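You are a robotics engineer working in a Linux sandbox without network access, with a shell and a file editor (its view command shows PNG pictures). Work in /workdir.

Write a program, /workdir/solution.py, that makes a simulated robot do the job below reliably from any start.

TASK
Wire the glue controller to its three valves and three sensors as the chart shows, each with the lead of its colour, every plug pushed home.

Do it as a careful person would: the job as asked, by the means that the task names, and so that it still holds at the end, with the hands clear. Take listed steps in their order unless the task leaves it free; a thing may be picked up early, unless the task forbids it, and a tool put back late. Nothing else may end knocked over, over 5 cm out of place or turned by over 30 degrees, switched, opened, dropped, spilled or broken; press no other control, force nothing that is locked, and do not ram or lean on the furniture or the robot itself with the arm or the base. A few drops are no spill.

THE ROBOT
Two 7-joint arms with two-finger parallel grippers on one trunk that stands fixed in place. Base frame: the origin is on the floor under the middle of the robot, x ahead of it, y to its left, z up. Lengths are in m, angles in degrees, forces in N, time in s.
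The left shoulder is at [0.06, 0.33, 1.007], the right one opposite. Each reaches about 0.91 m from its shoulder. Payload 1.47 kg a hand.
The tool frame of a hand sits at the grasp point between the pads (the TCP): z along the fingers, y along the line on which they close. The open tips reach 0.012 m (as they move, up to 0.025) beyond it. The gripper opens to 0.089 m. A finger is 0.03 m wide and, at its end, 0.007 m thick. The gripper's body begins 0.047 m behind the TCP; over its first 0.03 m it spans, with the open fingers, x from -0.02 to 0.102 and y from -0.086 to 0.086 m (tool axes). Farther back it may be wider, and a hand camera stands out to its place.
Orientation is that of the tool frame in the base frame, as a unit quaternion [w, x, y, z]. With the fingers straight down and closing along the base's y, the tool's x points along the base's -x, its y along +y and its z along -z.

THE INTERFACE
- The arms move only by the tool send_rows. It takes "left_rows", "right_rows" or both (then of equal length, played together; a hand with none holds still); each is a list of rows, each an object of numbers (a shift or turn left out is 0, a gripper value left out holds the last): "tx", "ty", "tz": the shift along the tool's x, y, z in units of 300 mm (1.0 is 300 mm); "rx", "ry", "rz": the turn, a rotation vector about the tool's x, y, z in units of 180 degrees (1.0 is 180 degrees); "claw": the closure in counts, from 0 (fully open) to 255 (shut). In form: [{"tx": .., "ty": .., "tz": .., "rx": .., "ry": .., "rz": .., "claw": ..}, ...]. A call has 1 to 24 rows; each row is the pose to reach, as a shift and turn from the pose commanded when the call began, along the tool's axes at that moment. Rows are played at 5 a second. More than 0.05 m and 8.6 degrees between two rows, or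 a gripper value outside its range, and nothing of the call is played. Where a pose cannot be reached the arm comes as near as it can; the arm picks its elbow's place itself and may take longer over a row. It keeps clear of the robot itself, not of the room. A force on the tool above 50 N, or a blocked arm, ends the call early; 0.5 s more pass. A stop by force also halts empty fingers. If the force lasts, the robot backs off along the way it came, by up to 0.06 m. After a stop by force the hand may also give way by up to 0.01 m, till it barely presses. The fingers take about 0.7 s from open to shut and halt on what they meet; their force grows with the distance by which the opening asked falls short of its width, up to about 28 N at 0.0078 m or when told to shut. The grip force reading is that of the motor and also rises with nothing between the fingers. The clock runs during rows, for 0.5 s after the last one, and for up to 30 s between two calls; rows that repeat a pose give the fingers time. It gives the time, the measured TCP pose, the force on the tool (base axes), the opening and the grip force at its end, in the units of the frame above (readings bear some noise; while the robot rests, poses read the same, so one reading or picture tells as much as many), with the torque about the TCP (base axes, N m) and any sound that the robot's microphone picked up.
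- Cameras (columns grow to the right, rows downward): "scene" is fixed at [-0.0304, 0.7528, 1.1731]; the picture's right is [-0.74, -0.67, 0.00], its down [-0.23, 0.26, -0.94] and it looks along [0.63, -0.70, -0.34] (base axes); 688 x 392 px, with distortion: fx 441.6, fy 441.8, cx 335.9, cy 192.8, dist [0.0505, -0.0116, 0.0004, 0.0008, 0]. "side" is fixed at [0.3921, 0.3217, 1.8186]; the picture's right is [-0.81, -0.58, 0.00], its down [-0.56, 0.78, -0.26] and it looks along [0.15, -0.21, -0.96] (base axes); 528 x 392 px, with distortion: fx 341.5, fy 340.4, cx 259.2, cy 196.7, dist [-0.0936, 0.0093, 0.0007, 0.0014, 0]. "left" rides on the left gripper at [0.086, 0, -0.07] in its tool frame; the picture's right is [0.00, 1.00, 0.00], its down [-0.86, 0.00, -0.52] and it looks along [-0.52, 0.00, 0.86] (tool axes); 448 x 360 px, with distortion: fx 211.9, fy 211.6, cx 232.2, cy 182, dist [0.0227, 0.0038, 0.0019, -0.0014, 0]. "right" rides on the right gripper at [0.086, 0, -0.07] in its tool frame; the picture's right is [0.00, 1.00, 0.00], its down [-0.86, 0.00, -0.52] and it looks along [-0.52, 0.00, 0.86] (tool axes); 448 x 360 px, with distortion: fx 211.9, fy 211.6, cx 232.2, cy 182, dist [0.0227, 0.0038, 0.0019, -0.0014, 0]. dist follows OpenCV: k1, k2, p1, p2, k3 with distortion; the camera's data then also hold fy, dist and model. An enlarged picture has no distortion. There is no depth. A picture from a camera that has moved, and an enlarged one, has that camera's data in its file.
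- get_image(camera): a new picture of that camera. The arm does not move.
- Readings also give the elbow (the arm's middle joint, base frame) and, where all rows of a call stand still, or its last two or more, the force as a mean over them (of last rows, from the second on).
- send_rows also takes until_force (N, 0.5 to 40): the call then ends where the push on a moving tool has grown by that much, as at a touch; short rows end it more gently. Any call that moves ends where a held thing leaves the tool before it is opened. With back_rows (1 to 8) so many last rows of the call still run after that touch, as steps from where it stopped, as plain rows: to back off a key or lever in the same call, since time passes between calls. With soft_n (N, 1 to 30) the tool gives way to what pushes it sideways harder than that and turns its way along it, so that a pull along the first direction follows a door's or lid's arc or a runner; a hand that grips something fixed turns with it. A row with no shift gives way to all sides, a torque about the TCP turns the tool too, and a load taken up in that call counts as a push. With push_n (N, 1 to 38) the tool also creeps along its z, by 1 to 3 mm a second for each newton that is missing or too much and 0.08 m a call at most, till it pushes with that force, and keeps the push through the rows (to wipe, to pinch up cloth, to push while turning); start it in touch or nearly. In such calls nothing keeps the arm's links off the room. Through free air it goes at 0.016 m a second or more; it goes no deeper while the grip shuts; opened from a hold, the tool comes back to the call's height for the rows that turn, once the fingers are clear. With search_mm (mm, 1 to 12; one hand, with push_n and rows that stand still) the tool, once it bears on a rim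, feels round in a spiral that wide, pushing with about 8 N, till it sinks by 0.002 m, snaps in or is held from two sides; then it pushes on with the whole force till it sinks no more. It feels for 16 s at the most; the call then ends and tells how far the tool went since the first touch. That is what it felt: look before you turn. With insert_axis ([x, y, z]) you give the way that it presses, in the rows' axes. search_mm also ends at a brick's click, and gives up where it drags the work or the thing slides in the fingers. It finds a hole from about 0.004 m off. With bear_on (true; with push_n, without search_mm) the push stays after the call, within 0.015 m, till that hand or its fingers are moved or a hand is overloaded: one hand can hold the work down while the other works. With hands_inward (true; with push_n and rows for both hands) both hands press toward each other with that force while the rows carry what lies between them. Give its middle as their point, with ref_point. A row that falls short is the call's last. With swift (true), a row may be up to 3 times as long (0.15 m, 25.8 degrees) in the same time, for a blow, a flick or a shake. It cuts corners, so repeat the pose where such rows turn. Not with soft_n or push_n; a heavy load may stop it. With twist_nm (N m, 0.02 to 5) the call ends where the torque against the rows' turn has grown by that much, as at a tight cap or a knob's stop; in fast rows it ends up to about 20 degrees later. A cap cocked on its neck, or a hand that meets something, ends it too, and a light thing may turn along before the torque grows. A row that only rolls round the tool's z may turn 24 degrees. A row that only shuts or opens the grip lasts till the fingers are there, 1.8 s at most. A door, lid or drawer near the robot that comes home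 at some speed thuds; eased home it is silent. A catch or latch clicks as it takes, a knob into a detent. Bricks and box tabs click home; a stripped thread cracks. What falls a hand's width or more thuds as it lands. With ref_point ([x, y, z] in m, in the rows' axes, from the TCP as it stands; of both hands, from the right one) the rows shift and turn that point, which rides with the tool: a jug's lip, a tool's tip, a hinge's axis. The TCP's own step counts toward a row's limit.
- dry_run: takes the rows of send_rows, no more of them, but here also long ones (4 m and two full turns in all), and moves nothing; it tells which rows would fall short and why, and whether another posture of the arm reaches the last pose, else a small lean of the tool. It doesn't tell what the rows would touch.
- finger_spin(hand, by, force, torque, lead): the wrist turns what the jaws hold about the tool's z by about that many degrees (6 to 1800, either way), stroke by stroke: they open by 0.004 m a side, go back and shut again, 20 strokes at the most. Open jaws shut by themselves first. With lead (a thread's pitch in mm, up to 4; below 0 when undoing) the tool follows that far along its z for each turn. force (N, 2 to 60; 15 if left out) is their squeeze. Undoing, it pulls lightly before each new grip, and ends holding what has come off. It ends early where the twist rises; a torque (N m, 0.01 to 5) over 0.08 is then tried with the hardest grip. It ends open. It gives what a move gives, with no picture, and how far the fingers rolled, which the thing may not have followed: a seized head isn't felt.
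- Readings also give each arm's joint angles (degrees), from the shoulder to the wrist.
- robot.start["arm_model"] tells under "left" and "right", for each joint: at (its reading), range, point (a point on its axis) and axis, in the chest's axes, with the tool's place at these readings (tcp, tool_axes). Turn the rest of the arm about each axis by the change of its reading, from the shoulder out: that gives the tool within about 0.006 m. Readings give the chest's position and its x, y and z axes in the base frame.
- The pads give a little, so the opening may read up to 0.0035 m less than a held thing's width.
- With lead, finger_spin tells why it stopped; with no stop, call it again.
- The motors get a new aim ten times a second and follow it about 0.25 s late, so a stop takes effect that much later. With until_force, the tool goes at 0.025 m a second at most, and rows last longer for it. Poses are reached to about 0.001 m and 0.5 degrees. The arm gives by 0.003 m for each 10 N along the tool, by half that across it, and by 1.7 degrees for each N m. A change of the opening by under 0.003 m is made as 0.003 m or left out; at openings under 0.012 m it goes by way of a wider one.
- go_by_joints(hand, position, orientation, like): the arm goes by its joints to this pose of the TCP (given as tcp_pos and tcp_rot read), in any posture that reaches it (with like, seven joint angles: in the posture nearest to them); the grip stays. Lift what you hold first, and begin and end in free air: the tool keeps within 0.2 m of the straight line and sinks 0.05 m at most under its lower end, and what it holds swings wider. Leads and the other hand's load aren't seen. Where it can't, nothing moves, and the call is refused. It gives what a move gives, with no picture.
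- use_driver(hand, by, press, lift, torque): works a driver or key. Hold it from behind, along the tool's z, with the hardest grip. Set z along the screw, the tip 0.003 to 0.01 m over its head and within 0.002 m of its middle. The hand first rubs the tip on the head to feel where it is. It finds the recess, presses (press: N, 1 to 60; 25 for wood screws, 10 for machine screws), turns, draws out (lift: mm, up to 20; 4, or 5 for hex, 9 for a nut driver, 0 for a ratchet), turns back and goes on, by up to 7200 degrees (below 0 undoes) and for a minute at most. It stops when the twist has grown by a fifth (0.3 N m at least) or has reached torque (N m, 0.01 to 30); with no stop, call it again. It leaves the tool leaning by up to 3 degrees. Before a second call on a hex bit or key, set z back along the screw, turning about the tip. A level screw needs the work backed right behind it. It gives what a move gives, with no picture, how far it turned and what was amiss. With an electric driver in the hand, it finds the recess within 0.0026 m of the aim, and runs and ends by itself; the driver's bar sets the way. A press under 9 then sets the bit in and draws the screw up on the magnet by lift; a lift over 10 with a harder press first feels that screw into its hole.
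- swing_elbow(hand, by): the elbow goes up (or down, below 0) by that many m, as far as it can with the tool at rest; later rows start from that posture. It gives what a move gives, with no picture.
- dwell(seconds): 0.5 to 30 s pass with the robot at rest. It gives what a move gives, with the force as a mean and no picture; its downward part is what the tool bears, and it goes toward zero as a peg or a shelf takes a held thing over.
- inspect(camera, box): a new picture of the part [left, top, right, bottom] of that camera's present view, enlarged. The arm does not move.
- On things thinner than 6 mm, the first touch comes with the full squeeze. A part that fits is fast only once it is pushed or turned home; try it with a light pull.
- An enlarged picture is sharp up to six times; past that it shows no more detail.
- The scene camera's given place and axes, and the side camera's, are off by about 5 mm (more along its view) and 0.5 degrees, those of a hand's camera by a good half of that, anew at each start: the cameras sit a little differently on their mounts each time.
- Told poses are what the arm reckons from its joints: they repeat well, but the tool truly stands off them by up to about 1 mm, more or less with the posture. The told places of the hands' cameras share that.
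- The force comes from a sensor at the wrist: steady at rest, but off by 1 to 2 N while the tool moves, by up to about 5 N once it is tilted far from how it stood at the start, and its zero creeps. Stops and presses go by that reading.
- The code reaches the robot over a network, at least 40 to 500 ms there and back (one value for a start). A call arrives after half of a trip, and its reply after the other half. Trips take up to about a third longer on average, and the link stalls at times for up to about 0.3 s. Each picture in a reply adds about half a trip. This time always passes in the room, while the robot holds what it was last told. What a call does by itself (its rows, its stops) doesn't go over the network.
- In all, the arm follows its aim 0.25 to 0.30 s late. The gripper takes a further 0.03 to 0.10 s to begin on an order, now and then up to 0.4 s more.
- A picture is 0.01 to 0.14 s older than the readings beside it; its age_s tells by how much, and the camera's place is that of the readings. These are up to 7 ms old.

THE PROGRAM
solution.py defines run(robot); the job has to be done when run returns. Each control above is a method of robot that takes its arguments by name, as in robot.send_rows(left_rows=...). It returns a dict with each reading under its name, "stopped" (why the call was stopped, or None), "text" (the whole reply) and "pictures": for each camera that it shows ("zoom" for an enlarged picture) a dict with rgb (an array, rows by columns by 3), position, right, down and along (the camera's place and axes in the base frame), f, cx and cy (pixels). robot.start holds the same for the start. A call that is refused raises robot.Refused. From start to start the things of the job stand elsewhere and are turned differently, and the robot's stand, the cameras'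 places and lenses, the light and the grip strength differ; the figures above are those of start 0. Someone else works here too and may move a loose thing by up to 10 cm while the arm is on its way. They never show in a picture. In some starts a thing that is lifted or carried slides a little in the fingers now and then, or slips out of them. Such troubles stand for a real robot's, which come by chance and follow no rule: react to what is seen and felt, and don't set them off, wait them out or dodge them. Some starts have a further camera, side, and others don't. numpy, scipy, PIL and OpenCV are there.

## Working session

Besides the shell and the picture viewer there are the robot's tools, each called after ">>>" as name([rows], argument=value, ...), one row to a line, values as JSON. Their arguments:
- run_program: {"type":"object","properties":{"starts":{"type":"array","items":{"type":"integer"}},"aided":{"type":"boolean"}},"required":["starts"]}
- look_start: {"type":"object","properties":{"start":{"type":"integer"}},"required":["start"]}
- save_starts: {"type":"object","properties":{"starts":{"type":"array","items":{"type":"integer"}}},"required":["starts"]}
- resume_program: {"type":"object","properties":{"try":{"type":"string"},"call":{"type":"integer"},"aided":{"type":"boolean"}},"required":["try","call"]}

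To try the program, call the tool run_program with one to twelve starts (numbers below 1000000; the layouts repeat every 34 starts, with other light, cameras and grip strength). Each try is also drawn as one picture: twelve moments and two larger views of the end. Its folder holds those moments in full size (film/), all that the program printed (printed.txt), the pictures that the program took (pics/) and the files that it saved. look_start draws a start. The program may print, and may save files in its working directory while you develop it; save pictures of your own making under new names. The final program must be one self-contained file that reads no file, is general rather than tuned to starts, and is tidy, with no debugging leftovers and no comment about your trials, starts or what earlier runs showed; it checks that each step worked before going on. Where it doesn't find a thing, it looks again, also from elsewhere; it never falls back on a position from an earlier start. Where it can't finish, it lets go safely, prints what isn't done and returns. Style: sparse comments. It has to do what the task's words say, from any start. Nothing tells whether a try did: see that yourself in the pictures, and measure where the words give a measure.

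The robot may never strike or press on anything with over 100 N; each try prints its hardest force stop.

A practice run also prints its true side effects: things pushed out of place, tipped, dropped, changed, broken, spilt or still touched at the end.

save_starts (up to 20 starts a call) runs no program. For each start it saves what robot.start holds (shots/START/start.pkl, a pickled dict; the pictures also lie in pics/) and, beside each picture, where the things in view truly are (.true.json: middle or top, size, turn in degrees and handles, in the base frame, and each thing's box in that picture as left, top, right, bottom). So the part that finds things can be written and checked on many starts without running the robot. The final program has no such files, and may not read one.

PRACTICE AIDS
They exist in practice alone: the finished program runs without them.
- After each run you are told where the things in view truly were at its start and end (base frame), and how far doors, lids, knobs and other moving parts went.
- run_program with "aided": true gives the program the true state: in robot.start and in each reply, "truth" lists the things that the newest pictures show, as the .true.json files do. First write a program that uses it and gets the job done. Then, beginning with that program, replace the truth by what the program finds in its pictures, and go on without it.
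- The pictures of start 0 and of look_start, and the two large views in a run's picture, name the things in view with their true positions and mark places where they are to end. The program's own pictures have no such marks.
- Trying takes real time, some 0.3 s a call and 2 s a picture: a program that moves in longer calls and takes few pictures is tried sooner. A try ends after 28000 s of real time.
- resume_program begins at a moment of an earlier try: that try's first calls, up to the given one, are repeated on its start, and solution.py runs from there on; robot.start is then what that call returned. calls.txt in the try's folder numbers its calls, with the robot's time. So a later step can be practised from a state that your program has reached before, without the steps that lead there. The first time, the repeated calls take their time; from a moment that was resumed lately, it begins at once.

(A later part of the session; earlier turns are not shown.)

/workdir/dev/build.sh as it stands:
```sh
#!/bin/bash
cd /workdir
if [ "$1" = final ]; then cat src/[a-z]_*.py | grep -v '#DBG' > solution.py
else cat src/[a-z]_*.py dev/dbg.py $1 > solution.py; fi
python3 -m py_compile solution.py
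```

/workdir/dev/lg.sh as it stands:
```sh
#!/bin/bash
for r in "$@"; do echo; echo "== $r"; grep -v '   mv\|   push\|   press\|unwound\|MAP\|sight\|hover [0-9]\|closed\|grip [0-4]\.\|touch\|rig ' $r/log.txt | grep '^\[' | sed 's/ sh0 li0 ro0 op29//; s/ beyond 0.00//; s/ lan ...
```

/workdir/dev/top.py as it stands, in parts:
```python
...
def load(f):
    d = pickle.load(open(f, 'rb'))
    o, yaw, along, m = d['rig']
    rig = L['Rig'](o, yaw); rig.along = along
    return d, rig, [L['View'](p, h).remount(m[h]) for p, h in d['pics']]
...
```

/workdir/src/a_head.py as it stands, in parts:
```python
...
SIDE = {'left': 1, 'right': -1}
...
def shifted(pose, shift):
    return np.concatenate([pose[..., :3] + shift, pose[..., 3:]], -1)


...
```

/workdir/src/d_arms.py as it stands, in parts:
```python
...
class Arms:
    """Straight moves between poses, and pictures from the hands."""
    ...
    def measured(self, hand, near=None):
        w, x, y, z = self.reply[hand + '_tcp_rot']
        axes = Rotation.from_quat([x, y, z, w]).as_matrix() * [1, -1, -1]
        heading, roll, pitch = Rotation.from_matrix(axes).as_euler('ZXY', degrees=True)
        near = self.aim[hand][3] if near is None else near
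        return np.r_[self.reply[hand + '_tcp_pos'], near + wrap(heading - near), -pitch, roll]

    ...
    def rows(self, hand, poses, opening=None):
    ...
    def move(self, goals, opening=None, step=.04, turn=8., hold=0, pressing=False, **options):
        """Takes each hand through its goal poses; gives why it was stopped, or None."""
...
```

>>> run_program(starts=[9,12,13,14,15,16], aided=true)

```text
start 9: the program ran to its end; ended at 1194 s after 595 calls; force stops 0; side effects: none; picture: runs/021_start9/film.png
truly, at the start (base frame, m): red lead middle [0.598, -0.263, 0.745]; red plug middle [0.542, -0.158, 0.748], turned 123.0 degrees; red plug middle [0.586, -0.135, 0.748], turned -62.0 degrees; yellow lead middle [0.433, 0.422, 0.744]; yellow plug middle [0.416, 0.294, 0.748], turned -102.0 degrees; yellow plug middle [0.461, 0.302, 0.748], turned -94.0 degrees; blue lead middle [0.529, -0.066, 0.743]; blue plug middle [0.552, 0.04, 0.748], turned -101.0 degrees; blue plug middle [0.601, 0.034, 0.748], turned -116.0 degrees; white lead middle [0.494, -0.321, 0.743]; white plug middle [0.398, -0.239, 0.748], turned -47.0 degrees; white plug middle [0.437, -0.208, 0.748], turned -51.0 degrees; green lead middle [0.512, 0.384, 0.744]; green plug middle [0.546, 0.264, 0.748], turned -122.0 degrees; green plug middle [0.592, 0.284, 0.748], turned -172.0 degrees; black lead middle [0.436, -0.007, 0.743]
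truly, at the end (base frame, m): red lead middle [0.514, 0.251, 0.774]; red plug middle [0.615, 0.39, 0.793], turned -90.0 degrees; red plug middle [0.615, 0.125, 0.793], turned 89.0 degrees; yellow lead middle [0.509, 0.196, 0.771]; yellow plug middle [0.615, 0.31, 0.792], turned -136.0 degrees; yellow plug middle [0.615, 0.083, 0.792], turned -140.0 degrees; blue lead middle [0.515, 0.152, 0.768]; blue plug middle [0.615, 0.23, 0.793], turned -165.0 degrees; blue plug middle [0.615, 0.041, 0.793], turned 163.0 degrees; white lead middle [0.505, -0.125, 0.781]; white plug middle [0.615, -0.19, 0.793], turned 164.0 degrees; white plug middle [0.615, -0.043, 0.793], turned 177.0 degrees; green lead middle [0.528, -0.133, 0.773]; green plug middle [0.615, -0.001, 0.792], turned -42.0 degrees; green plug middle [0.615, -0.27, 0.792], turned -84.0 degrees; black lead middle [0.516, -0.22, 0.772]
All twelve plugs are home.

start 12: the program ran to its end; ended at 1188 s after 581 calls; force stops 0; side effects: none; picture: runs/021_start12/film.png
truly, at the start (base frame, m): red lead middle [0.535, -0.526, 0.743]; red plug middle [0.541, -0.399, 0.748], turned -103.0 degrees; red plug middle [0.59, -0.412, 0.748], turned -99.0 degrees; yellow lead middle [0.397, 0.185, 0.743]; yellow plug middle [0.41, 0.059, 0.748], turned -78.0 degrees; yellow plug middle [0.458, 0.074, 0.748], turned -76.0 degrees; blue lead middle [0.536, -0.25, 0.743]; blue plug middle [0.52, -0.124, 0.748], turned -93.0 degrees; blue plug middle [0.57, -0.128, 0.748], turned -90.0 degrees; white lead middle [0.358, -0.459, 0.742]; white plug middle [0.4, -0.339, 0.748], turned -80.0 degrees; white plug middle [0.443, -0.365, 0.748], turned -50.0 degrees; green lead middle [0.557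, 0.121, 0.743]; green plug middle [0.532, -0.002, 0.748], turned -85.0 degrees; green plug middle [0.582, -0.003, 0.748], turned -89.0 degrees; black lead middle [0.366, 0.015, 0.742]
truly, at the end (base frame, m): red lead middle [0.524, 0.108, 0.778]; red plug middle [0.615, -0.025, 0.793], turned 164.0 degrees; red plug middle [0.615, 0.24, 0.792], turned 90.0 degrees; yellow lead middle [0.527, 0.079, 0.776]; yellow plug middle [0.615, 0.16, 0.793], turned -91.0 degrees; yellow plug middle [0.615, -0.067, 0.792], turned -96.0 degrees; blue lead middle [0.521, -0.017, 0.768]; blue plug middle [0.615, -0.109, 0.792], turned -98.0 degrees; blue plug middle [0.615, 0.08, 0.792], turned -179.0 degrees; white lead middle [0.509, -0.267, 0.769]; white plug middle [0.615, -0.34, 0.792], turned -166.0 degrees; white plug middle [0.615, -0.193, 0.792], turned -21.0 degrees; green lead middle [0.541, -0.283, 0.773]; green plug middle [0.615, -0.151, 0.792], turned 138.0 degrees; green plug middle [0.615, -0.42, 0.791], turned -115.0 degrees; black lead middle [0.535, -0.366, 0.779]
All twelve plugs are home.

start 13: the program ran to its end; ended at 558 s after 287 calls; force stops 0; side effects: none; picture: runs/021_start13/film.png
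truly, at the start (base frame, m): red lead middle [0.551, -0.374, 0.744]; red plug middle [0.575, -0.25, 0.748], turned -132.0 degrees; red plug middle [0.622, -0.269, 0.748], turned -156.0 degrees; yellow lead middle [0.429, 0.276, 0.743]; yellow plug middle [0.448, 0.151, 0.748], turned -81.0 degrees; yellow plug middle [0.494, 0.168, 0.748], turned -82.0 degrees; blue lead middle [0.647, -0.029, 0.743]; blue plug middle [0.584, 0.068, 0.748], turned -59.0 degrees; blue plug middle [0.623, 0.099, 0.748], turned -48.0 degrees; white lead middle [0.485, -0.366, 0.744]; white plug middle [0.473, -0.239, 0.748], turned -17.0 degrees; white plug middle [0.522, -0.246, 0.748], turned -118.0 degrees; green lead middle [0.592, 0.346, 0.743]; green plug middle [0.584, 0.22, 0.748], turned -77.0 degrees; green plug middle [0.633, 0.227, 0.748], turned -81.0 degrees; black lead middle [0.432, 0.095, 0.743]
truly, at the end (base frame, m): red lead middle [0.575, 0.207, 0.775]; red plug middle [0.665, 0.075, 0.791], turned -3.0 degrees; red plug middle [0.664, 0.34, 0.792], turned 161.0 degrees; yellow lead middle [0.429, 0.276, 0.743]; yellow plug middle [0.448, 0.151, 0.748], turned -78.0 degrees; yellow plug middle [0.494, 0.168, 0.748], turned -88.0 degrees; blue lead middle [0.561, 0.093, 0.764]; blue plug middle [0.665, 0.18, 0.792], turned -90.0 degrees; blue plug middle [0.664, -0.009, 0.79], turned -10.0 degrees; white lead middle [0.548, -0.167, 0.775]; white plug middle [0.665, -0.24, 0.792], turned -90.0 degrees; white plug middle [0.664, -0.093, 0.792], turned -90.0 degrees; green lead middle [0.613, -0.088, 0.771]; green plug middle [0.569, 0.067, 0.753], turned 167.0 degrees; green plug middle [0.485, -0.153, 0.748], turned -94.0 degrees; black lead middle [0.432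, 0.095, 0.743]
The robot refused a call: row 1 steps farther than a row can; nothing moved
Not plugged: valve B, port 2, port 4, port 6, encoder, pressure

start 14: the program ran to its end; ended at 1117 s after 554 calls; force stops 0; side effects: none; picture: runs/021_start14/film.png
truly, at the start (base frame, m): red lead middle [0.517, -0.459, 0.743]; red plug middle [0.545, -0.335, 0.748], turned -115.0 degrees; red plug middle [0.591, -0.357, 0.748], turned -117.0 degrees; yellow lead middle [0.496, 0.256, 0.743]; yellow plug middle [0.463, 0.135, 0.748], turned -99.0 degrees; yellow plug middle [0.513, 0.131, 0.748], turned -102.0 degrees; blue lead middle [0.643, -0.184, 0.743]; blue plug middle [0.605, -0.065, 0.748], turned -80.0 degrees; blue plug middle [0.655, -0.057, 0.748], turned -78.0 degrees; white lead middle [0.438, -0.449, 0.743]; white plug middle [0.426, -0.32, 0.748], turned -102.0 degrees; white plug middle [0.472, -0.332, 0.748], turned -97.0 degrees; green lead middle [0.546, 0.142, 0.743]; green plug middle [0.543, 0.012, 0.748], turned -43.0 degrees; green plug middle [0.587, 0.036, 0.748], turned -71.0 degrees; black lead middle [0.501, -0.026, 0.743]
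truly, at the end (base frame, m): red lead middle [0.571, 0.155, 0.777]; red plug middle [0.665, 0.025, 0.792], turned 156.0 degrees; red plug middle [0.665, 0.29, 0.793], turned 151.0 degrees; yellow lead middle [0.566, 0.1, 0.773]; yellow plug middle [0.665, 0.21, 0.793], turned -90.0 degrees; yellow plug middle [0.665, -0.017, 0.793], turned -19.0 degrees; blue lead middle [0.57, 0.034, 0.771]; blue plug middle [0.665, -0.059, 0.793], turned -163.0 degrees; blue plug middle [0.665, 0.13, 0.793], turned -177.0 degrees; white lead middle [0.563, -0.215, 0.765]; white plug middle [0.665, -0.29, 0.792], turned -99.0 degrees; white plug middle [0.665, -0.143, 0.792], turned -99.0 degrees; green lead middle [0.635, -0.226, 0.77]; green plug middle [0.665, -0.37, 0.792], turned 137.0 degrees; green plug middle [0.665, -0.101, 0.792], turned -87.0 degrees; black lead middle [0.566, -0.322, 0.766]
All twelve plugs are home.

start 15: the program ran to its end; ended at 907 s after 548 calls; force stops 0; side effects: none; picture: runs/021_start15/film.png
truly, at the start (base frame, m): red lead middle [0.536, -0.373, 0.743]; red plug middle [0.523, -0.247, 0.748], turned -94.0 degrees; red plug middle [0.573, -0.252, 0.748], turned -90.0 degrees; yellow lead middle [0.419, 0.335, 0.743]; yellow plug middle [0.392, 0.212, 0.748], turned -96.0 degrees; yellow plug middle [0.442, 0.211, 0.748], turned 89.0 degrees; blue lead middle [0.471, -0.092, 0.743]; blue plug middle [0.53, 0.02, 0.748], turned -128.0 degrees; blue plug middle [0.569, -0.011, 0.748], turned -126.0 degrees; white lead middle [0.388, -0.35, 0.743]; white plug middle [0.4, -0.224, 0.748], turned -102.0 degrees; white plug middle [0.448, -0.239, 0.748], turned -106.0 degrees; green lead middle [0.511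, 0.232, 0.743]; green plug middle [0.486, 0.108, 0.748], turned -78.0 degrees; green plug middle [0.536, 0.108, 0.748], turned -90.0 degrees; black lead middle [0.437, 0.108, 0.743]
truly, at the end (base frame, m): red lead middle [0.536, 0.206, 0.771]; red plug middle [0.615, 0.075, 0.793], turned 137.0 degrees; red plug middle [0.615, 0.34, 0.792], turned -118.0 degrees; yellow lead middle [0.529, 0.146, 0.769]; yellow plug middle [0.615, 0.26, 0.792], turned 35.0 degrees; yellow plug middle [0.615, 0.033, 0.792], turned -16.0 degrees; blue lead middle [0.519, 0.086, 0.766]; blue plug middle [0.615, -0.009, 0.792], turned 136.0 degrees; blue plug middle [0.615, 0.18, 0.791], turned -23.0 degrees; white lead middle [0.511, -0.164, 0.768]; white plug middle [0.615, -0.24, 0.792], turned -103.0 degrees; white plug middle [0.615, -0.093, 0.792], turned 149.0 degrees; green lead middle [0.547, -0.186, 0.773]; green plug middle [0.615, -0.32, 0.792], turned -90.0 degrees; green plug middle [0.615, -0.051, 0.792], turned 81.0 degrees; black lead middle [0.516, -0.271, 0.765]
All twelve plugs are home.

start 16: the program ran to its end; ended at 1106 s after 542 calls; force stops 0; side effects: none; picture: runs/021_start16/film.png
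truly, at the start (base frame, m): red lead middle [0.572, -0.457, 0.743]; red plug middle [0.56, -0.331, 0.748], turned -94.0 degrees; red plug middle [0.61, -0.336, 0.748], turned -91.0 degrees; yellow lead middle [0.477, 0.287, 0.743]; yellow plug middle [0.464, 0.162, 0.748], turned -90.0 degrees; yellow plug middle [0.514, 0.166, 0.748], turned -88.0 degrees; blue lead middle [0.536, -0.088, 0.743]; blue plug middle [0.565, 0.037, 0.748], turned -121.0 degrees; blue plug middle [0.609, 0.012, 0.748], turned -118.0 degrees; white lead middle [0.495, -0.471, 0.743]; white plug middle [0.448, -0.354, 0.748], turned -74.0 degrees; white plug middle [0.497, -0.345, 0.748], turned -79.0 degrees; green lead middle [0.623, 0.276, 0.743]; green plug middle [0.597, 0.153, 0.748], turned -85.0 degrees; green plug middle [0.647, 0.152, 0.748], turned -89.0 degrees; black lead middle [0.445, 0.029, 0.743]
truly, at the end (base frame, m): red lead middle [0.574, 0.156, 0.775]; red plug middle [0.665, 0.025, 0.792], turned -149.0 degrees; red plug middle [0.665, 0.29, 0.792], turned 154.0 degrees; yellow lead middle [0.559, 0.091, 0.766]; yellow plug middle [0.665, -0.017, 0.792], turned -32.0 degrees; yellow plug middle [0.665, 0.21, 0.792], turned 18.0 degrees; blue lead middle [0.567, 0.038, 0.771]; blue plug middle [0.665, -0.059, 0.792], turned -91.0 degrees; blue plug middle [0.665, 0.13, 0.792], turned -96.0 degrees; white lead middle [0.562, -0.214, 0.767]; white plug middle [0.665, -0.29, 0.792], turned 157.0 degrees; white plug middle [0.665, -0.143, 0.792], turned 158.0 degrees; green lead middle [0.59, -0.234, 0.771]; green plug middle [0.665, -0.101, 0.792], turned 58.0 degrees; green plug middle [0.665, -0.37, 0.792], turned -21.0 degrees; black lead middle [0.566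, -0.316, 0.767]
All twelve plugs are home.
```

```bash
cd /workdir; dev/lg.sh runs/021_start*; tail -12 runs/021_start13/log.txt | cut -c1-220; tail -3 runs/021_start13/calls.txt | cut -c1-400
```

```text
== runs/021_start12

[33 56] green right 0.6 (100 127 -91) -> port 4 landing (100 200 80) +
[66 137] green right -7.2 (99 166 70) -> encoder +
[97 220] blue right 0.9 (112 7 88) -> port 3 landing (110 240 82) +
[129 296] blue left -7.5 (57 184 58) -> valve C +
[158 346] yellow left 1.4 (173 204 -73) -> port 2 landing (130 290 87) +
[191 422] yellow left -7.2 (103 213 58) -> valve B +
[220 476] red right 0.8 (91 -270 78) -> port 1 landing (130 340 87) +
[254 557] red left -4.8 (95 279 53) sh0 li3.8 ro0 op24 -> valve A
[262 580]    tug [ 1.5 -2.  -3.2] [-0.005  0.042  0.113] 6 14
[263 581]    tug [ 2.4 -3.2 -5.2] [-0.002  0.004  0.003] 7 14
[264 584] SNAG [-0.4  0.2 -0.3]
[273 592] red left -5.4 (94 279 59) sh0 li0 ro0 op22 -> valve A +
[303 649] white right 1.5 (189 -234 59) -> port 5 landing (130 -290 -88) +
[335 724] white right -7.0 (122 -273 -80) -> photo eye
[361 779] PUSH photo eye stuck +
[383 808] black right 1.7 (242 22 -69) -> port 6 landing (130 -330 -88) +
[417 889] black right -7.3 (88 -301 -69) -> pressure +
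== runs/021_start13

[31 38] dry left hand would fall short: row 3, 4 (row 3: the arm is stretched; short by 0.043 m and 16.0 degrees; another posture 
[32 38] dry left hand would fall short: row 3, 4 (row 3: the arm is stretched; short by 0.043 m and 16.0 degrees; another posture 
[33 38] blue right 1.7 (98 99 127) sh3 li0 ro0 op22 -> port 3 landing (150 290 92)
[54 98] blue left 1.4 (99 -53 -119) -> valve C landing (120 10 -84) +
[86 164] blue left -7.0 (127 15 -44) -> port 3 +
[115 203] red right 0.8 (106 -220 68) -> port 1 landing (110 -130 -83) +
[148 271] red left -7.2 (102 -136 -67) -> valve A +
[178 340] white right 1.7 (176 -158 130) -> port 5 landing (130 -290 -87) +
[210 405] white right -7.2 (95 -296 -72) -> photo eye +
[241 450] green left 0.8 (97 251 -82) -> port 4 landing (100 -280 -81)
[279 528] PUSH port 4 rim
== runs/021_start14

[31 46] blue right 0.7 (76 16 100) -> port 3 landing (100 -170 -78) +
[64 124] blue left -7.1 (109 -140 -50) -> valve C +
[93 187] green right 1.6 (93 114 -62) sh3 li0 ro0 op22 -> port 4 landing (110 250 84) +
[125 259] green right -7.3 (87 283 35) -> encoder +
[156 340] yellow left 1.4 (168 212 -93) -> port 2 landing (130 290 88) +
[188 411] yellow left -7.0 (120 239 72) -> valve B +
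[218 460] red right 1.0 (136 -255 66) -> port 1 landing (130 -160 -88) +
[250 532] red left -7.0 (122 -156 -67) -> valve A +
[280 608] black right 1.6 (191 -77 -122) -> pressure landing (130 -80 88)
[294 633] white right 1.8 (209 -252 80) -> port 5 landing (130 -290 -87) +
[326 704] white right -7.1 (114 -255 -80) -> photo eye +
[357 762] black right 2.3 (205 -92 -122) -> port 6 landing (130 -330 -87) +
[391 836] black right -7.3 (90 -388 -81) -> pressure +
== runs/021_start15

[32 40] green left 1.1 (95 137 -91) -> port 4 landing (100 200 80) +
[65 106] green right -7.0 (122 171 49) -> encoder +
[95 174] blue left 0.5 (100 51 50) -> port 3 landing (100 240 80) +
[128 236] blue left -7.3 (90 175 74) -> valve C +
[157 275] yellow left 1.5 (189 240 -92) -> port 2 landing (130 290 87) +
[190 339] yellow left -7.3 (93 217 54) -> valve B +
[221 386] red right 1.0 (108 -215 84) -> port 1 landing (110 330 82) +
[255 455] red left -7.1 (109 300 63) -> valve A +
[286 504] white right 1.5 (183 -207 72) -> port 5 landing (130 -290 -88) +
[319 568] white right -7.1 (118 -257 -81) -> photo eye +
[349 609] black right 1.5 (180 10 -110) -> port 6 landing (130 -330 -88) +
[383 673] black right -7.0 (130 -307 -77) -> pressure +
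== runs/021_start16

[31 48] blue left 0.7 (72 93 63) -> valve C landing (100 -10 -80) +
[63 120] blue left -7.3 (89 4 -54) -> port 3 +
[93 171] red right 0.9 (120 -250 83) -> port 1 landing (130 -160 -88) +
[127 249] red left -7.0 (119 -142 -64) -> valve A +
[157 329] green left 0.7 (84 233 -91) -> port 4 landing (100 -240 -80) +
[192 411] green right -7.3 (84 -165 -59) -> encoder +
[223 470] yellow left 1.4 (216 242 -84) -> port 2 landing (150 370 92) +
[255 544] yellow left -6.8 (148 347 77) -> valve B +
[284 595] white right 1.5 (184 -264 99) -> port 5 landing (130 -290 -87) +
[316 668] white right -7.1 (111 -266 -81) -> photo eye +
[347 727] black right 1.5 (178 -10 -74) -> port 6 landing (130 -330 -87) +
[379 802] black right -7.0 (124 -303 -64) -> pressure +
== runs/021_start9

[31 44] blue left 0.3 (80 22 85) -> valve C landing (110 -40 -83) +
[64 121] blue left -7.1 (110 11 -39) -> port 3 +
[94 167] green left 1.4 (85 244 -66) -> port 4 landing (110 290 84) +
[126 237] green left -1.6 (107 283 58) sh10 li3.8 ro0 op22 rough -> (110 -270 -104)
[144 298] green left -0.8 (123 -134 -74) sh13 li-0.5 ro0 op16 rough beyond 0.08 -> (140 -230 -113)
[159 337] green right -5.9 (133 -199 -99) -> encoder +
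[189 390] yellow left 2.8 (240 235 -154) -> port 2 landing (130 290 87) +
[222 465] yellow left -6.8 (147 279 72) -> valve B +
[252 523] black right 3.1 (221 -152 -90) -> pressure landing (180 -60 97) +
[285 599] black right -6.6 (175 -79 80) -> port 6 +
[315 648] red right 4.1 (84 -181 114) sh0 li4.4 ro-15 op22 rough -> (140 -10 -90) landing (150 330 92)
[337 712] red left 1.7 (166 338 85) -> port 1 landing (120 350 85) +
[370 790] red left -6.5 (185 325 79) -> valve A +
[399 841] white right 1.8 (235 -259 128) -> photo eye landing (120 -430 -85) +
[431 913] white right -7.0 (121 -420 -66) -> port 5 +[277 523]    push -9.7 mm [-0.1  0.2 -0.1] 1.0000 
[278 525]    mv l [0.684, -0.051, 0.816, 0.17, 29.82, 0.0] err [-51.0, 13.5, -5.4, 0.1, 0.4, -0.1] F [1.1, -0.5, -0.9] w 0.0150 [31, 82, 64, 26, 91, -70, -120]  
[278 525]    push -8.7 mm [ 0.3  0.1 -0.2] 1.0000 
[279 528]    mv l [0.638, -0.051, 0.816, 0.17, 29.82, 0.0] err [-49.3, 12.6, -5.4, 0.1, 0.3, -0.1] F [1.0, -0.6, -1.0] w 0.0150 [18, 71, 62, 65, 89, -69, -95]  
[279 528] PUSH port 4 rim
[280 530]    mv l [0.587, -0.052, 0.815, 0.17, 30.0, 0.0] err [-48.3, 12.6, -5.5, 0.1, 0.3, -0.1] F [1.4, -0.2, -0.6] w 0.0150 [15, 65, 62, 83, 88, -69, -82]  
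[281 548]    mv l [0.632, 0.216, 1.245, -11.25, 34.666, 0.0] err [-20.0, -48.2, -69.9, 2.1, -0.6, 0.0] F [1.0, -0.8, -0.9] w 0.0150 [7, 48, 82, 24, 102, -93, -158]  
[282 550]    mv l [0.586, -0.027, 1.253, -34.147, 44.192, 0.0] err [21.0, 174.5, -69.9, 22.3, -8.7, -0.1] F [0.9, -0.6, -0.4] w 0.0150 [6, 49, 90, 28, 96, -94, -156]  
[283 552]    mv l [0.562, -0.254, 0.969, -54.46, 33.041, 0.0] err [33.9, 325.3, 219.2, 32.5, 6.9, -0.0] F [1.0, -0.1, -0.4] w 0.0150 [8, 50, 96, 35, 93, -89, -155]  
[284 553]    mv l [0.596, 0.071, 0.771, -21.952, 30.0, 0.0] err [-0.3, 1.2, 416.1, 0.1, 9.2, -0.1] F [1.2, -0.5, -0.6] w 0.0150 [15, 50, 93, 24, 92, -91, -161]  
[285 554]    mv l [0.596, 0.072, 1.187, -21.811, 39.173, -0.073] err  F [1.2, -0.6, -0.4] w 0.0252 [15, 50, 93, 24, 92, -91, -161]  thud, thud
[286 558]    mv l [0.596, 0.071, 0.861, -21.952, 30.0, 0.0] err  F [0.9, -0.7, -0.2] w 0.0252 [-17, 66, 82, 97, 86, -64, -116]  
284 552.8 s send_rows
285 553.9 s send_rows
286 557.6 s send_rows
```

```bash
cd /workdir; f() { awk -v a=$2 -v b=$3 '{n=substr($1,2)+0} n>=a && n<=b' runs/$1/log.txt | grep -v 'mv . \[0.3, .\?0.53' | cut -c1-230; }; f 021_start13 241 262; f 021_start13 42 50;  f 021_start14 284 290; f 021_start12 345 362 | grep -v mv
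```

```text
[241 450] STEP green left cost 0.8 (97 251 -82) sh0 li0 ro0 op29 beyond 0.00 -> port 4 landing (100 -280 -81)
[242 455]    mv l [0.515, 0.281, 0.845, -82.181, 30.0, 0.0] err  F [0.2, 0.0, 0.8] w 0.0287 [56, 20, -65, 129, 60, 61, -129]  
[244 457]    mv l [0.573, 0.288, 0.845, -82.715, 30.0, 0.0] err  F [0.5, 0.3, 0.6] w 0.0287 [44, 31, -57, 115, 63, 68, -129]  
[245 457] hover 0.99 [0.0992 0.25   0.0091] [-82.6   1.4] true-est [2.3, 0.7, -1.3] tilt 0
[245 457] grip 0.0 sh0 li0 ro0 op29 (99 250 -83)
[246 459]    mv l [0.58, 0.232, 0.793, -82.648, 30.0, 0.0] err  F [0.1, 0.3, 0.8] w 0.0287 [46, 37, -50, 115, 72, 62, -130]  
[247 460]    mv l [0.58, 0.232, 0.771, -82.648, 30.0, 0.0] err  F [0.8, 0.3, 0.7] w 0.0287 [44, 40, -49, 114, 75, 62, -132]  
[248 461]    mv l [0.58, 0.232, 0.771, -82.648, 30.0, 0.0] err  F [0.9, 0.4, 1.6] w 0.0150 [45, 40, -49, 114, 75, 62, -132]  
[248 461] closed 0.0150 short -0.0003 False
[249 481]    mv l [0.632, 0.216, 1.245, -11.25, 34.666, 0.0] err  F [1.2, 0.2, -1.0] w 0.0150 [90, 29, -105, 85, 42, 70, -23]  
[250 487]    mv l [0.588, -0.297, 1.252, -48.947, 81.553, 0.0] err  F [2.2, 1.0, 0.1] w 0.0150 [84, 51, -63, 58, 96, 17, -53]  
[251 489]    mv l [0.585, -0.335, 1.253, -51.718, 85.0, 0.0] err  F [1.9, 1.1, 0.2] w 0.0150 [77, 58, -60, 44, 97, 16, -49]  
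[252 494]    mv l [0.567, -0.052, 0.879, 0.17, 30.0, 0.0] err  F [0.7, -0.5, -0.9] w 0.0150 [38, 52, 20, 59, 134, -57, -110]  
[253 496]    mv l [0.587, -0.052, 0.815, 0.17, 30.0, 0.0] err  F [0.7, -0.6, -0.4] w 0.0150 [39, 60, 16, 55, 134, -52, -110]  
[254 498]    mv r [0.523, -0.342, 0.89, 0.17, 30.0, 30.0] err  F [-0.2, -0.3, 0.0] w 0.0287 [71, -30, -80, 149, 21, 12, -26]  
[255 499]    mv l [0.587, -0.052, 0.815, 0.17, 30.0, 0.0] err  F [0.8, -0.4, -0.6] w 0.0150 [39, 60, 16, 55, 134, -52, -110]  
[257 499] sight est-exp [-0.4 -1.9  0.  -0.  -2.5] tilt -2.4 socket [-0.1 -1.3  0. ] [True, True] [0.67 0.42] true-est [-0.2, 1.4, -1.1] tilt -1
[258 501]    mv l [0.638, -0.051, 0.816, 0.17, 29.82, 0.0] err [-19.8, 1.1, -1.6, -0.1, 0.3, 0.1] F [0.8, -0.6, -0.7] w 0.0150 [39, 77, 24, 23, 131, -63, -124]  
[259 503]    mv l [0.646, -0.051, 0.816, 0.17, 29.82, 0.0] err [-25.7, 2.8, -1.8, -0.2, -0.0, -0.2] F [0.6, -0.4, -0.7] w 0.0150 [38, 76, 27, 26, 129, -63, -123]  
[259 503]    push -21.7 mm [-0.2  0.2  0. ] 1.0000 
[260 504]    mv l [0.648, -0.051, 0.816, 0.17, 29.82, 0.0] err [-26.9, 3.3, -1.9, -0.1, -0.2, -0.3] F [1.2, -0.1, -0.8] w 0.0150 [36, 76, 36, 28, 120, -64, -120]  
[260 504]    push -20.9 mm [ 0.4  0.5 -0.1] 1.0000 
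[261 505]    mv l [0.65, -0.051, 0.816, 0.17, 29.82, 0.0] err [-28.3, 4.4, -2.9, 0.2, 0.1, 0.1] F [1.1, -0.9, -1.0] w 0.0150 [35, 77, 42, 26, 113, -66, -120]  
[261 505]    push -20.2 mm [ 0.3 -0.3 -0.3] 1.0000 
[262 506]    mv l [0.652, -0.051, 0.816, 0.17, 29.82, 0.0] err [-29.5, 3.9, -2.6, 0.1, 0.3, 0.1] F [1.4, -0.6, -0.8] w 0.0150 [35, 77, 42, 26, 113, -66, -120]  
[262 506]    push -19.3 mm [ 0.6  0.  -0.1] 1.0000 
[42 78]    mv r [0.549, 0.22, 1.253, 48.373, 64.186, 0.0] err  F [0.3, -0.3, -0.2] w 0.0157 [79, 19, -37, 83, 28, 18, -18]  
[43 84]    mv r [0.581, -0.045, 0.93, -82.313, 31.899, 0.0] err  F [-0.2, 0.3, -0.1] w 0.0157 [78, 70, -82, 66, 36, 94, 93]  
[44 86]    mv r [0.582, -0.058, 0.796, -90.0, 30.0, 0.0] err  F [-0.2, 0.3, -0.3] w 0.0157 [77, 78, -76, 73, 44, 85, 101]  
[45 88]    mv r [0.582, -0.058, 0.771, -90.0, 30.0, 0.0] err [0.1, -0.1, 3.7, -0.1, 0.3, 0.1] F [0.5, 0.3, 0.6] w 0.0157 [76, 80, -74, 73, 45, 83, 102] stopped in row 3 (right hand): the force on the tool changed by as much as was
[46 89]    mv r [0.582, -0.058, 0.775, -90.057, 30.254, 0.099] err  F [0.2, 0.4, -0.1] w 0.0224 [76, 80, -74, 73, 45, 83, 102]  
[47 91]    mv r [0.582, -0.058, 0.861, -90.0, 30.0, 0.0] err  F [0.1, 0.3, -0.2] w 0.0224 [76, 72, -77, 71, 40, 90, 100]  
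[48 94]    mv l [0.436, 0.229, 1.04, 0.17, 22.0, 0.0] err [-1.3, -1.4, 1.8, -0.1, 0.3, -0.2] F [0.5, -0.1, -0.3] w 0.0886 [21, -34, -2, 143, -10, 51, 24]  
[48 94]    mv r [0.437, -0.291, 1.04, 0.17, 22.0, 0.0] err  F [-0.1, 0.4, -0.1] w 0.0889 [142, 46, -145, 143, 33, 58, -21]  
[49 98]    unwound right [12.9, -36.5, -4.8, 144.5, -7.9, 50.5, 12.0] [ 0.0006 -0.0001  0.0001  0.1454  0.0128 -0.178 ] None
[284 618] hover 0.91 [ 0.1903 -0.0753  0.0078] [-123.7    2.7] no truth
[284 618] grip 0.0 sh0 li0 ro0 op29 (190 -75 -124)
[285 620]    mv r [0.499, -0.145, 0.793, -123.699, 30.0, 0.0] err  F [0.1, 0.3, 0.4] w 0.0292 [26, 35, 4, 97, -16, 76, 161]  
[286 622]    mv r [0.499, -0.145, 0.771, -123.699, 30.0, 0.0] err  F [0.1, 0.0, 0.2] w 0.0292 [26, 37, 4, 98, -16, 73, 162]  
[287 624]    mv r [0.499, -0.145, 0.771, -123.699, 30.0, 0.0] err  F [0.1, 0.1, 0.7] w 0.0153 [26, 37, 4, 98, -16, 73, 162]  
[287 624] closed 0.0153 short -0.0003 False
[288 629]    mv r [0.502, -0.108, 1.227, 19.908, 30.0, 0.0] err [-3.5, -33.1, -349.6, -130.3, -0.0, 0.1] F [0.1, 0.1, -0.1] w 0.0000 [28, 26, 5, 98, -20, 82, 150] stopped in row 5 (right hand): the held thing left the tool; the co
[289 633]    mv l [0.436, 0.179, 1.04, 0.052, 22.0, 0.0] err  F [0.4, 0.5, 0.1] w 0.0887 [4, -32, 19, 140, 2, 50, 21]  
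[289 633]    mv r [0.437, -0.341, 1.04, 0.052, 22.0, 0.0] err  F [-0.3, 0.0, 0.1] w 0.0887 [31, -42, -26, 144, -25, 54, 18]  
[347 754] sight est-exp [ 0.7 -0.6  6.4  0.  -0.4] tilt -0.7 socket [-2.5  0.3  0. ] [True, True] [0.25 0.74] true-est [-0.3, 0.5, -5.1] tilt 0
[349 759]    push 4.7 mm [-0.1  0.2 -0.4] 1.0000 
[350 761]    push 5.1 mm [-3.5 -0.2  0.7] 1.0000 
[351 762]    push 5.2 mm [-6.7 -0.2  1.6] 1.0000 
[352 764]    push 5.2 mm [-11.   -0.8   2.5] 1.0000 
[353 765]    push 5.3 mm [-16.   -0.7   4.7] 1.0000 
[354 766]    push 5.2 mm [-18.4  -0.6   3.6] 1.0000 
[355 768]    push 5.3 mm [-20.4  -0.8   3.4] 1.0000 
[356 769]    push 5.3 mm [-22.5   0.1   4.4] 1.0000 
[357 771]    push 5.3 mm [-20.6   0.3   0.7] 4.0000 
[358 773]    push 5.2 mm [-20.3  -0.1   1.6] -2.0000 
[359 774]    push 5.1 mm [-21.4  -1.1   1.4] -2.0000 
[360 776]    push 5.4 mm [-21.6   0.7   0.1] 7.0000 
[361 779] PUSH photo eye stuck
```

```bash
cd /workdir; cat > /tmp/x.py <<'E'
def run(robot):
    np.set_printoptions(suppress=True, precision=3, linewidth=200)
    pics = {h: robot.get_image(camera=h)['pictures'][h] for h in SIDE}
    robot.start = dict(robot.send_rows(left_rows=[{'tx': 0}]), pictures=pics)
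    robot.start.setdefault('chest position', [0, 0, 1.0069])
    arms = Arms(robot)
    for h in SIDE: arms.aim[h] = arms.measured(h, 0)
    a0 = arms.aim['left']; goal = shifted(a0, np.array([.07, 0, 0]))
    def dry(): print('DRY', robot.dry_run(left_rows=arms.rows('left', [goal]))['text'][:300])
    def st(): print(np.round(arms.reply['left_joint angles']), arms.reply['left_elbow'], arms.measured('left'))
    dry(); st()
    arms.move({'left': goal}, step=.015); print([k for k in arms.reply], arms.reply['text'][:700]); st()
    arms.move({'left': a0}, step=.015); print(arms.reply['text'][:200]); st()
    for by in (.2, -.2, -.2):
        try:
            arms.reply = robot.swing_elbow(hand='left', by=by); print(by, arms.reply['text'][:150]); st(); dry()
        except robot.Refused as e: print('refused', e)
E
dev/build.sh /tmp/x.py; python3 -c "
import pickle;d=pickle.load(open('shots/0/start.pkl','rb'))['arm_model']['left'];print(d)"
```

```text
{'at': [75.34, -44.25, -41.97, 124.52, -27.81, 91.11, -138.08], 'range': [[-175.0, 175.0], [-116.0, 118.0], [-175.0, 175.0], [-3.0, 181.0], [-175.0, 175.0], [-95.0, 178.0], [-175.0, 175.0]], 'point': [[0.06, 0.33, 0.0], [0.06, 0.33, 0.0], [0.0082, 0.5278, 0.2099], [0.0493, 0.5096, 0.2371], [0.3272, 0.3089, 0.313], [0.3272, 0.3089, 0.313], [0.3839, 0.258, 0.2162]], 'axis': [[0.0, 0.0, -1.0], [0.9674, 0.2531, 0.0], [0.1766, -0.6751, -0.7163], [0.5981, 0.6516, -0.4666], [-0.7442, 0.6676, -0.0217], [0.6678, 0.7444, -0.0002], [-0.0016, 0.0016, 1.0]], 'slides': [False, False, False, False, False, False, False], 'tcp': [0.3842, 0.2577, 0.0664], 'tool_axes': [[-1.0, -0.0005, -0.0016], [-0.0005, 1.0, -0.0016], [0.0016, -0.0016, -1.0]]}
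```

>>> resume_program(try="runs/021_start13", call=255)

```text
start 13: the program ran to its end; ended at 508 s after 12 calls; force stops 0; side effects: tw green lead a is still touched; picture: runs/022_start13/film.png
truly, at the start (base frame, m): red lead middle [0.551, -0.374, 0.744]; red plug middle [0.575, -0.25, 0.748], turned -132.0 degrees; red plug middle [0.622, -0.269, 0.748], turned -156.0 degrees; yellow lead middle [0.429, 0.276, 0.743]; yellow plug middle [0.448, 0.151, 0.748], turned -81.0 degrees; yellow plug middle [0.494, 0.168, 0.748], turned -82.0 degrees; blue lead middle [0.647, -0.029, 0.743]; blue plug middle [0.584, 0.068, 0.748], turned -59.0 degrees; blue plug middle [0.623, 0.099, 0.748], turned -48.0 degrees; white lead middle [0.485, -0.366, 0.744]; white plug middle [0.473, -0.239, 0.748], turned -17.0 degrees; white plug middle [0.522, -0.246, 0.748], turned -118.0 degrees; green lead middle [0.592, 0.346, 0.743]; green plug middle [0.584, 0.22, 0.748], turned -77.0 degrees; green plug middle [0.633, 0.227, 0.748], turned -81.0 degrees; black lead middle [0.432, 0.095, 0.743]
truly, at the end (base frame, m): red lead middle [0.575, 0.207, 0.776]; red plug middle [0.665, 0.075, 0.792], turned -36.0 degrees; red plug middle [0.664, 0.34, 0.792], turned 161.0 degrees; yellow lead middle [0.429, 0.276, 0.743]; yellow plug middle [0.448, 0.151, 0.748], turned -78.0 degrees; yellow plug middle [0.494, 0.168, 0.748], turned -88.0 degrees; blue lead middle [0.56, 0.094, 0.77]; blue plug middle [0.665, 0.18, 0.793], turned -90.0 degrees; blue plug middle [0.664, -0.009, 0.793], turned -160.0 degrees; white lead middle [0.549, -0.169, 0.774]; white plug middle [0.665, -0.24, 0.792], turned -90.0 degrees; white plug middle [0.664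, -0.093, 0.792], turned -90.0 degrees; green lead middle [0.484, -0.14, 0.766]; green plug middle [0.599, -0.052, 0.79], turned -6.0 degrees; green plug middle [0.57, -0.266, 0.748], turned 41.0 degrees; black lead middle [0.432, 0.095, 0.743]
s', 'right_elbow', "left joints allow a turn about the tool's z of", 'chest position', 'chest axes', 'pictures'] clock: 502.1
left_tcp_pos: [0.618, -0.0516, 0.8152]
left_tcp_rot: [0.0, 0.966, -0.001, 0.26]
left_force: [0.4, -0.6, -0.7]
left_torque: [0.1, -0.02, 0.02]
left_grip_width: 0.015
left_gripper_force: 27.9
left_joint angles: [38.7, 75.6, 24.2, 25.7, 131.0, -62.5, -122.8]
left_elbow: [0.2772, 0.1279, 1.0341]
left hand out of reach, approached as far as the arm can: row 3 (row 3: the arm is stretched; short by 0.011 m and 0.0 degrees)
right_tcp_pos: [0.5227, -0.3417, 0.8906]
right_tcp_rot: [-0.249, 0.934, -0.067, 0.247]
right_force: [-0.1, 0.1, 0.0]
right_torque: [0.01, 0.02, -0.02]
right_grip_width: 0.0287
right_gripper_force: 0.0
right_joint angles: [70.8, -29.6, -80.4, 149.4, 20.8, 11.3, -26.4
[  39.   76.   24.   26.  131.  -62. -123.] [0.2772, 0.1279, 1.0341] [ 0.618 -0.052  0.815 -0.111 30.128  0.03 ]
clock: 503.4
left_tcp_pos: [0.5866, -0.0521, 0.816]
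left_tcp_rot: [-0.001, 0.965, 0.004, 0.26]
left_force: [0.8, -0.6, -0.9]
left_torque: [0.1, 0.0, 0.02]
left_grip_width: 0.015
left_gripper_force: 27
[  39.   60.   18.   56.  132.  -53. -108.] [0.2669, 0.1429, 1.1101] [ 0.587 -0.052  0.816  0.473 30.158 -0.009]
0.2 clock: 504.4
left_tcp_pos: [0.5864, -0.0523, 0.8154]
left_tcp_rot: [-0.001, 0.965, 0.004, 0.26]
left_force: [1.1, -0.2, -0.9]
left_torque: [0.04, 0.05
[  39.   60.   18.   56.  132.  -52. -108.] [0.2669, 0.1429, 1.1101] [ 0.586 -0.052  0.815  0.473 30.158 -0.009]
DRY left hand would fall short: row 1 (row 1: the arm is stretched; short by 0.04 m and 0.0 degrees; another posture of the arm reaches the last pose)
-0.2 clock: 506.9
left_tcp_pos: [0.5864, -0.0521, 0.8158]
left_tcp_rot: [-0.001, 0.966, 0.002, 0.258]
left_force: [1.1, -0.4, -0.2]
left_torque: [0.07, 0.1
[  22.   99.  116.   54.   39.  -94. -113.] [0.314, 0.1761, 0.9849] [ 0.586 -0.052  0.816  0.251 29.907  0.052]
DRY left hand would fall short: row 1 (row 1: the arm is stretched; short by 0.039 m and 0.0 degrees; another posture of the arm reaches the last pose)
-0.2 clock: 508.0
left_tcp_pos: [0.5865, -0.0521, 0.8153]
left_tcp_rot: [-0.001, 0.966, 0.001, 0.258]
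left_force: [1.0, -0.4, -0.5]
left_torque: [0.08, 0.0
[  22.   99.  116.   54.   39.  -94. -113.] [0.314, 0.1761, 0.9849] [ 0.587 -0.052  0.815  0.14  29.907  0.081]
DRY left hand would fall short: row 1 (row 1: the arm is stretched; short by 0.039 m and 0.0 degrees; another posture of the arm reaches the last pose)
```

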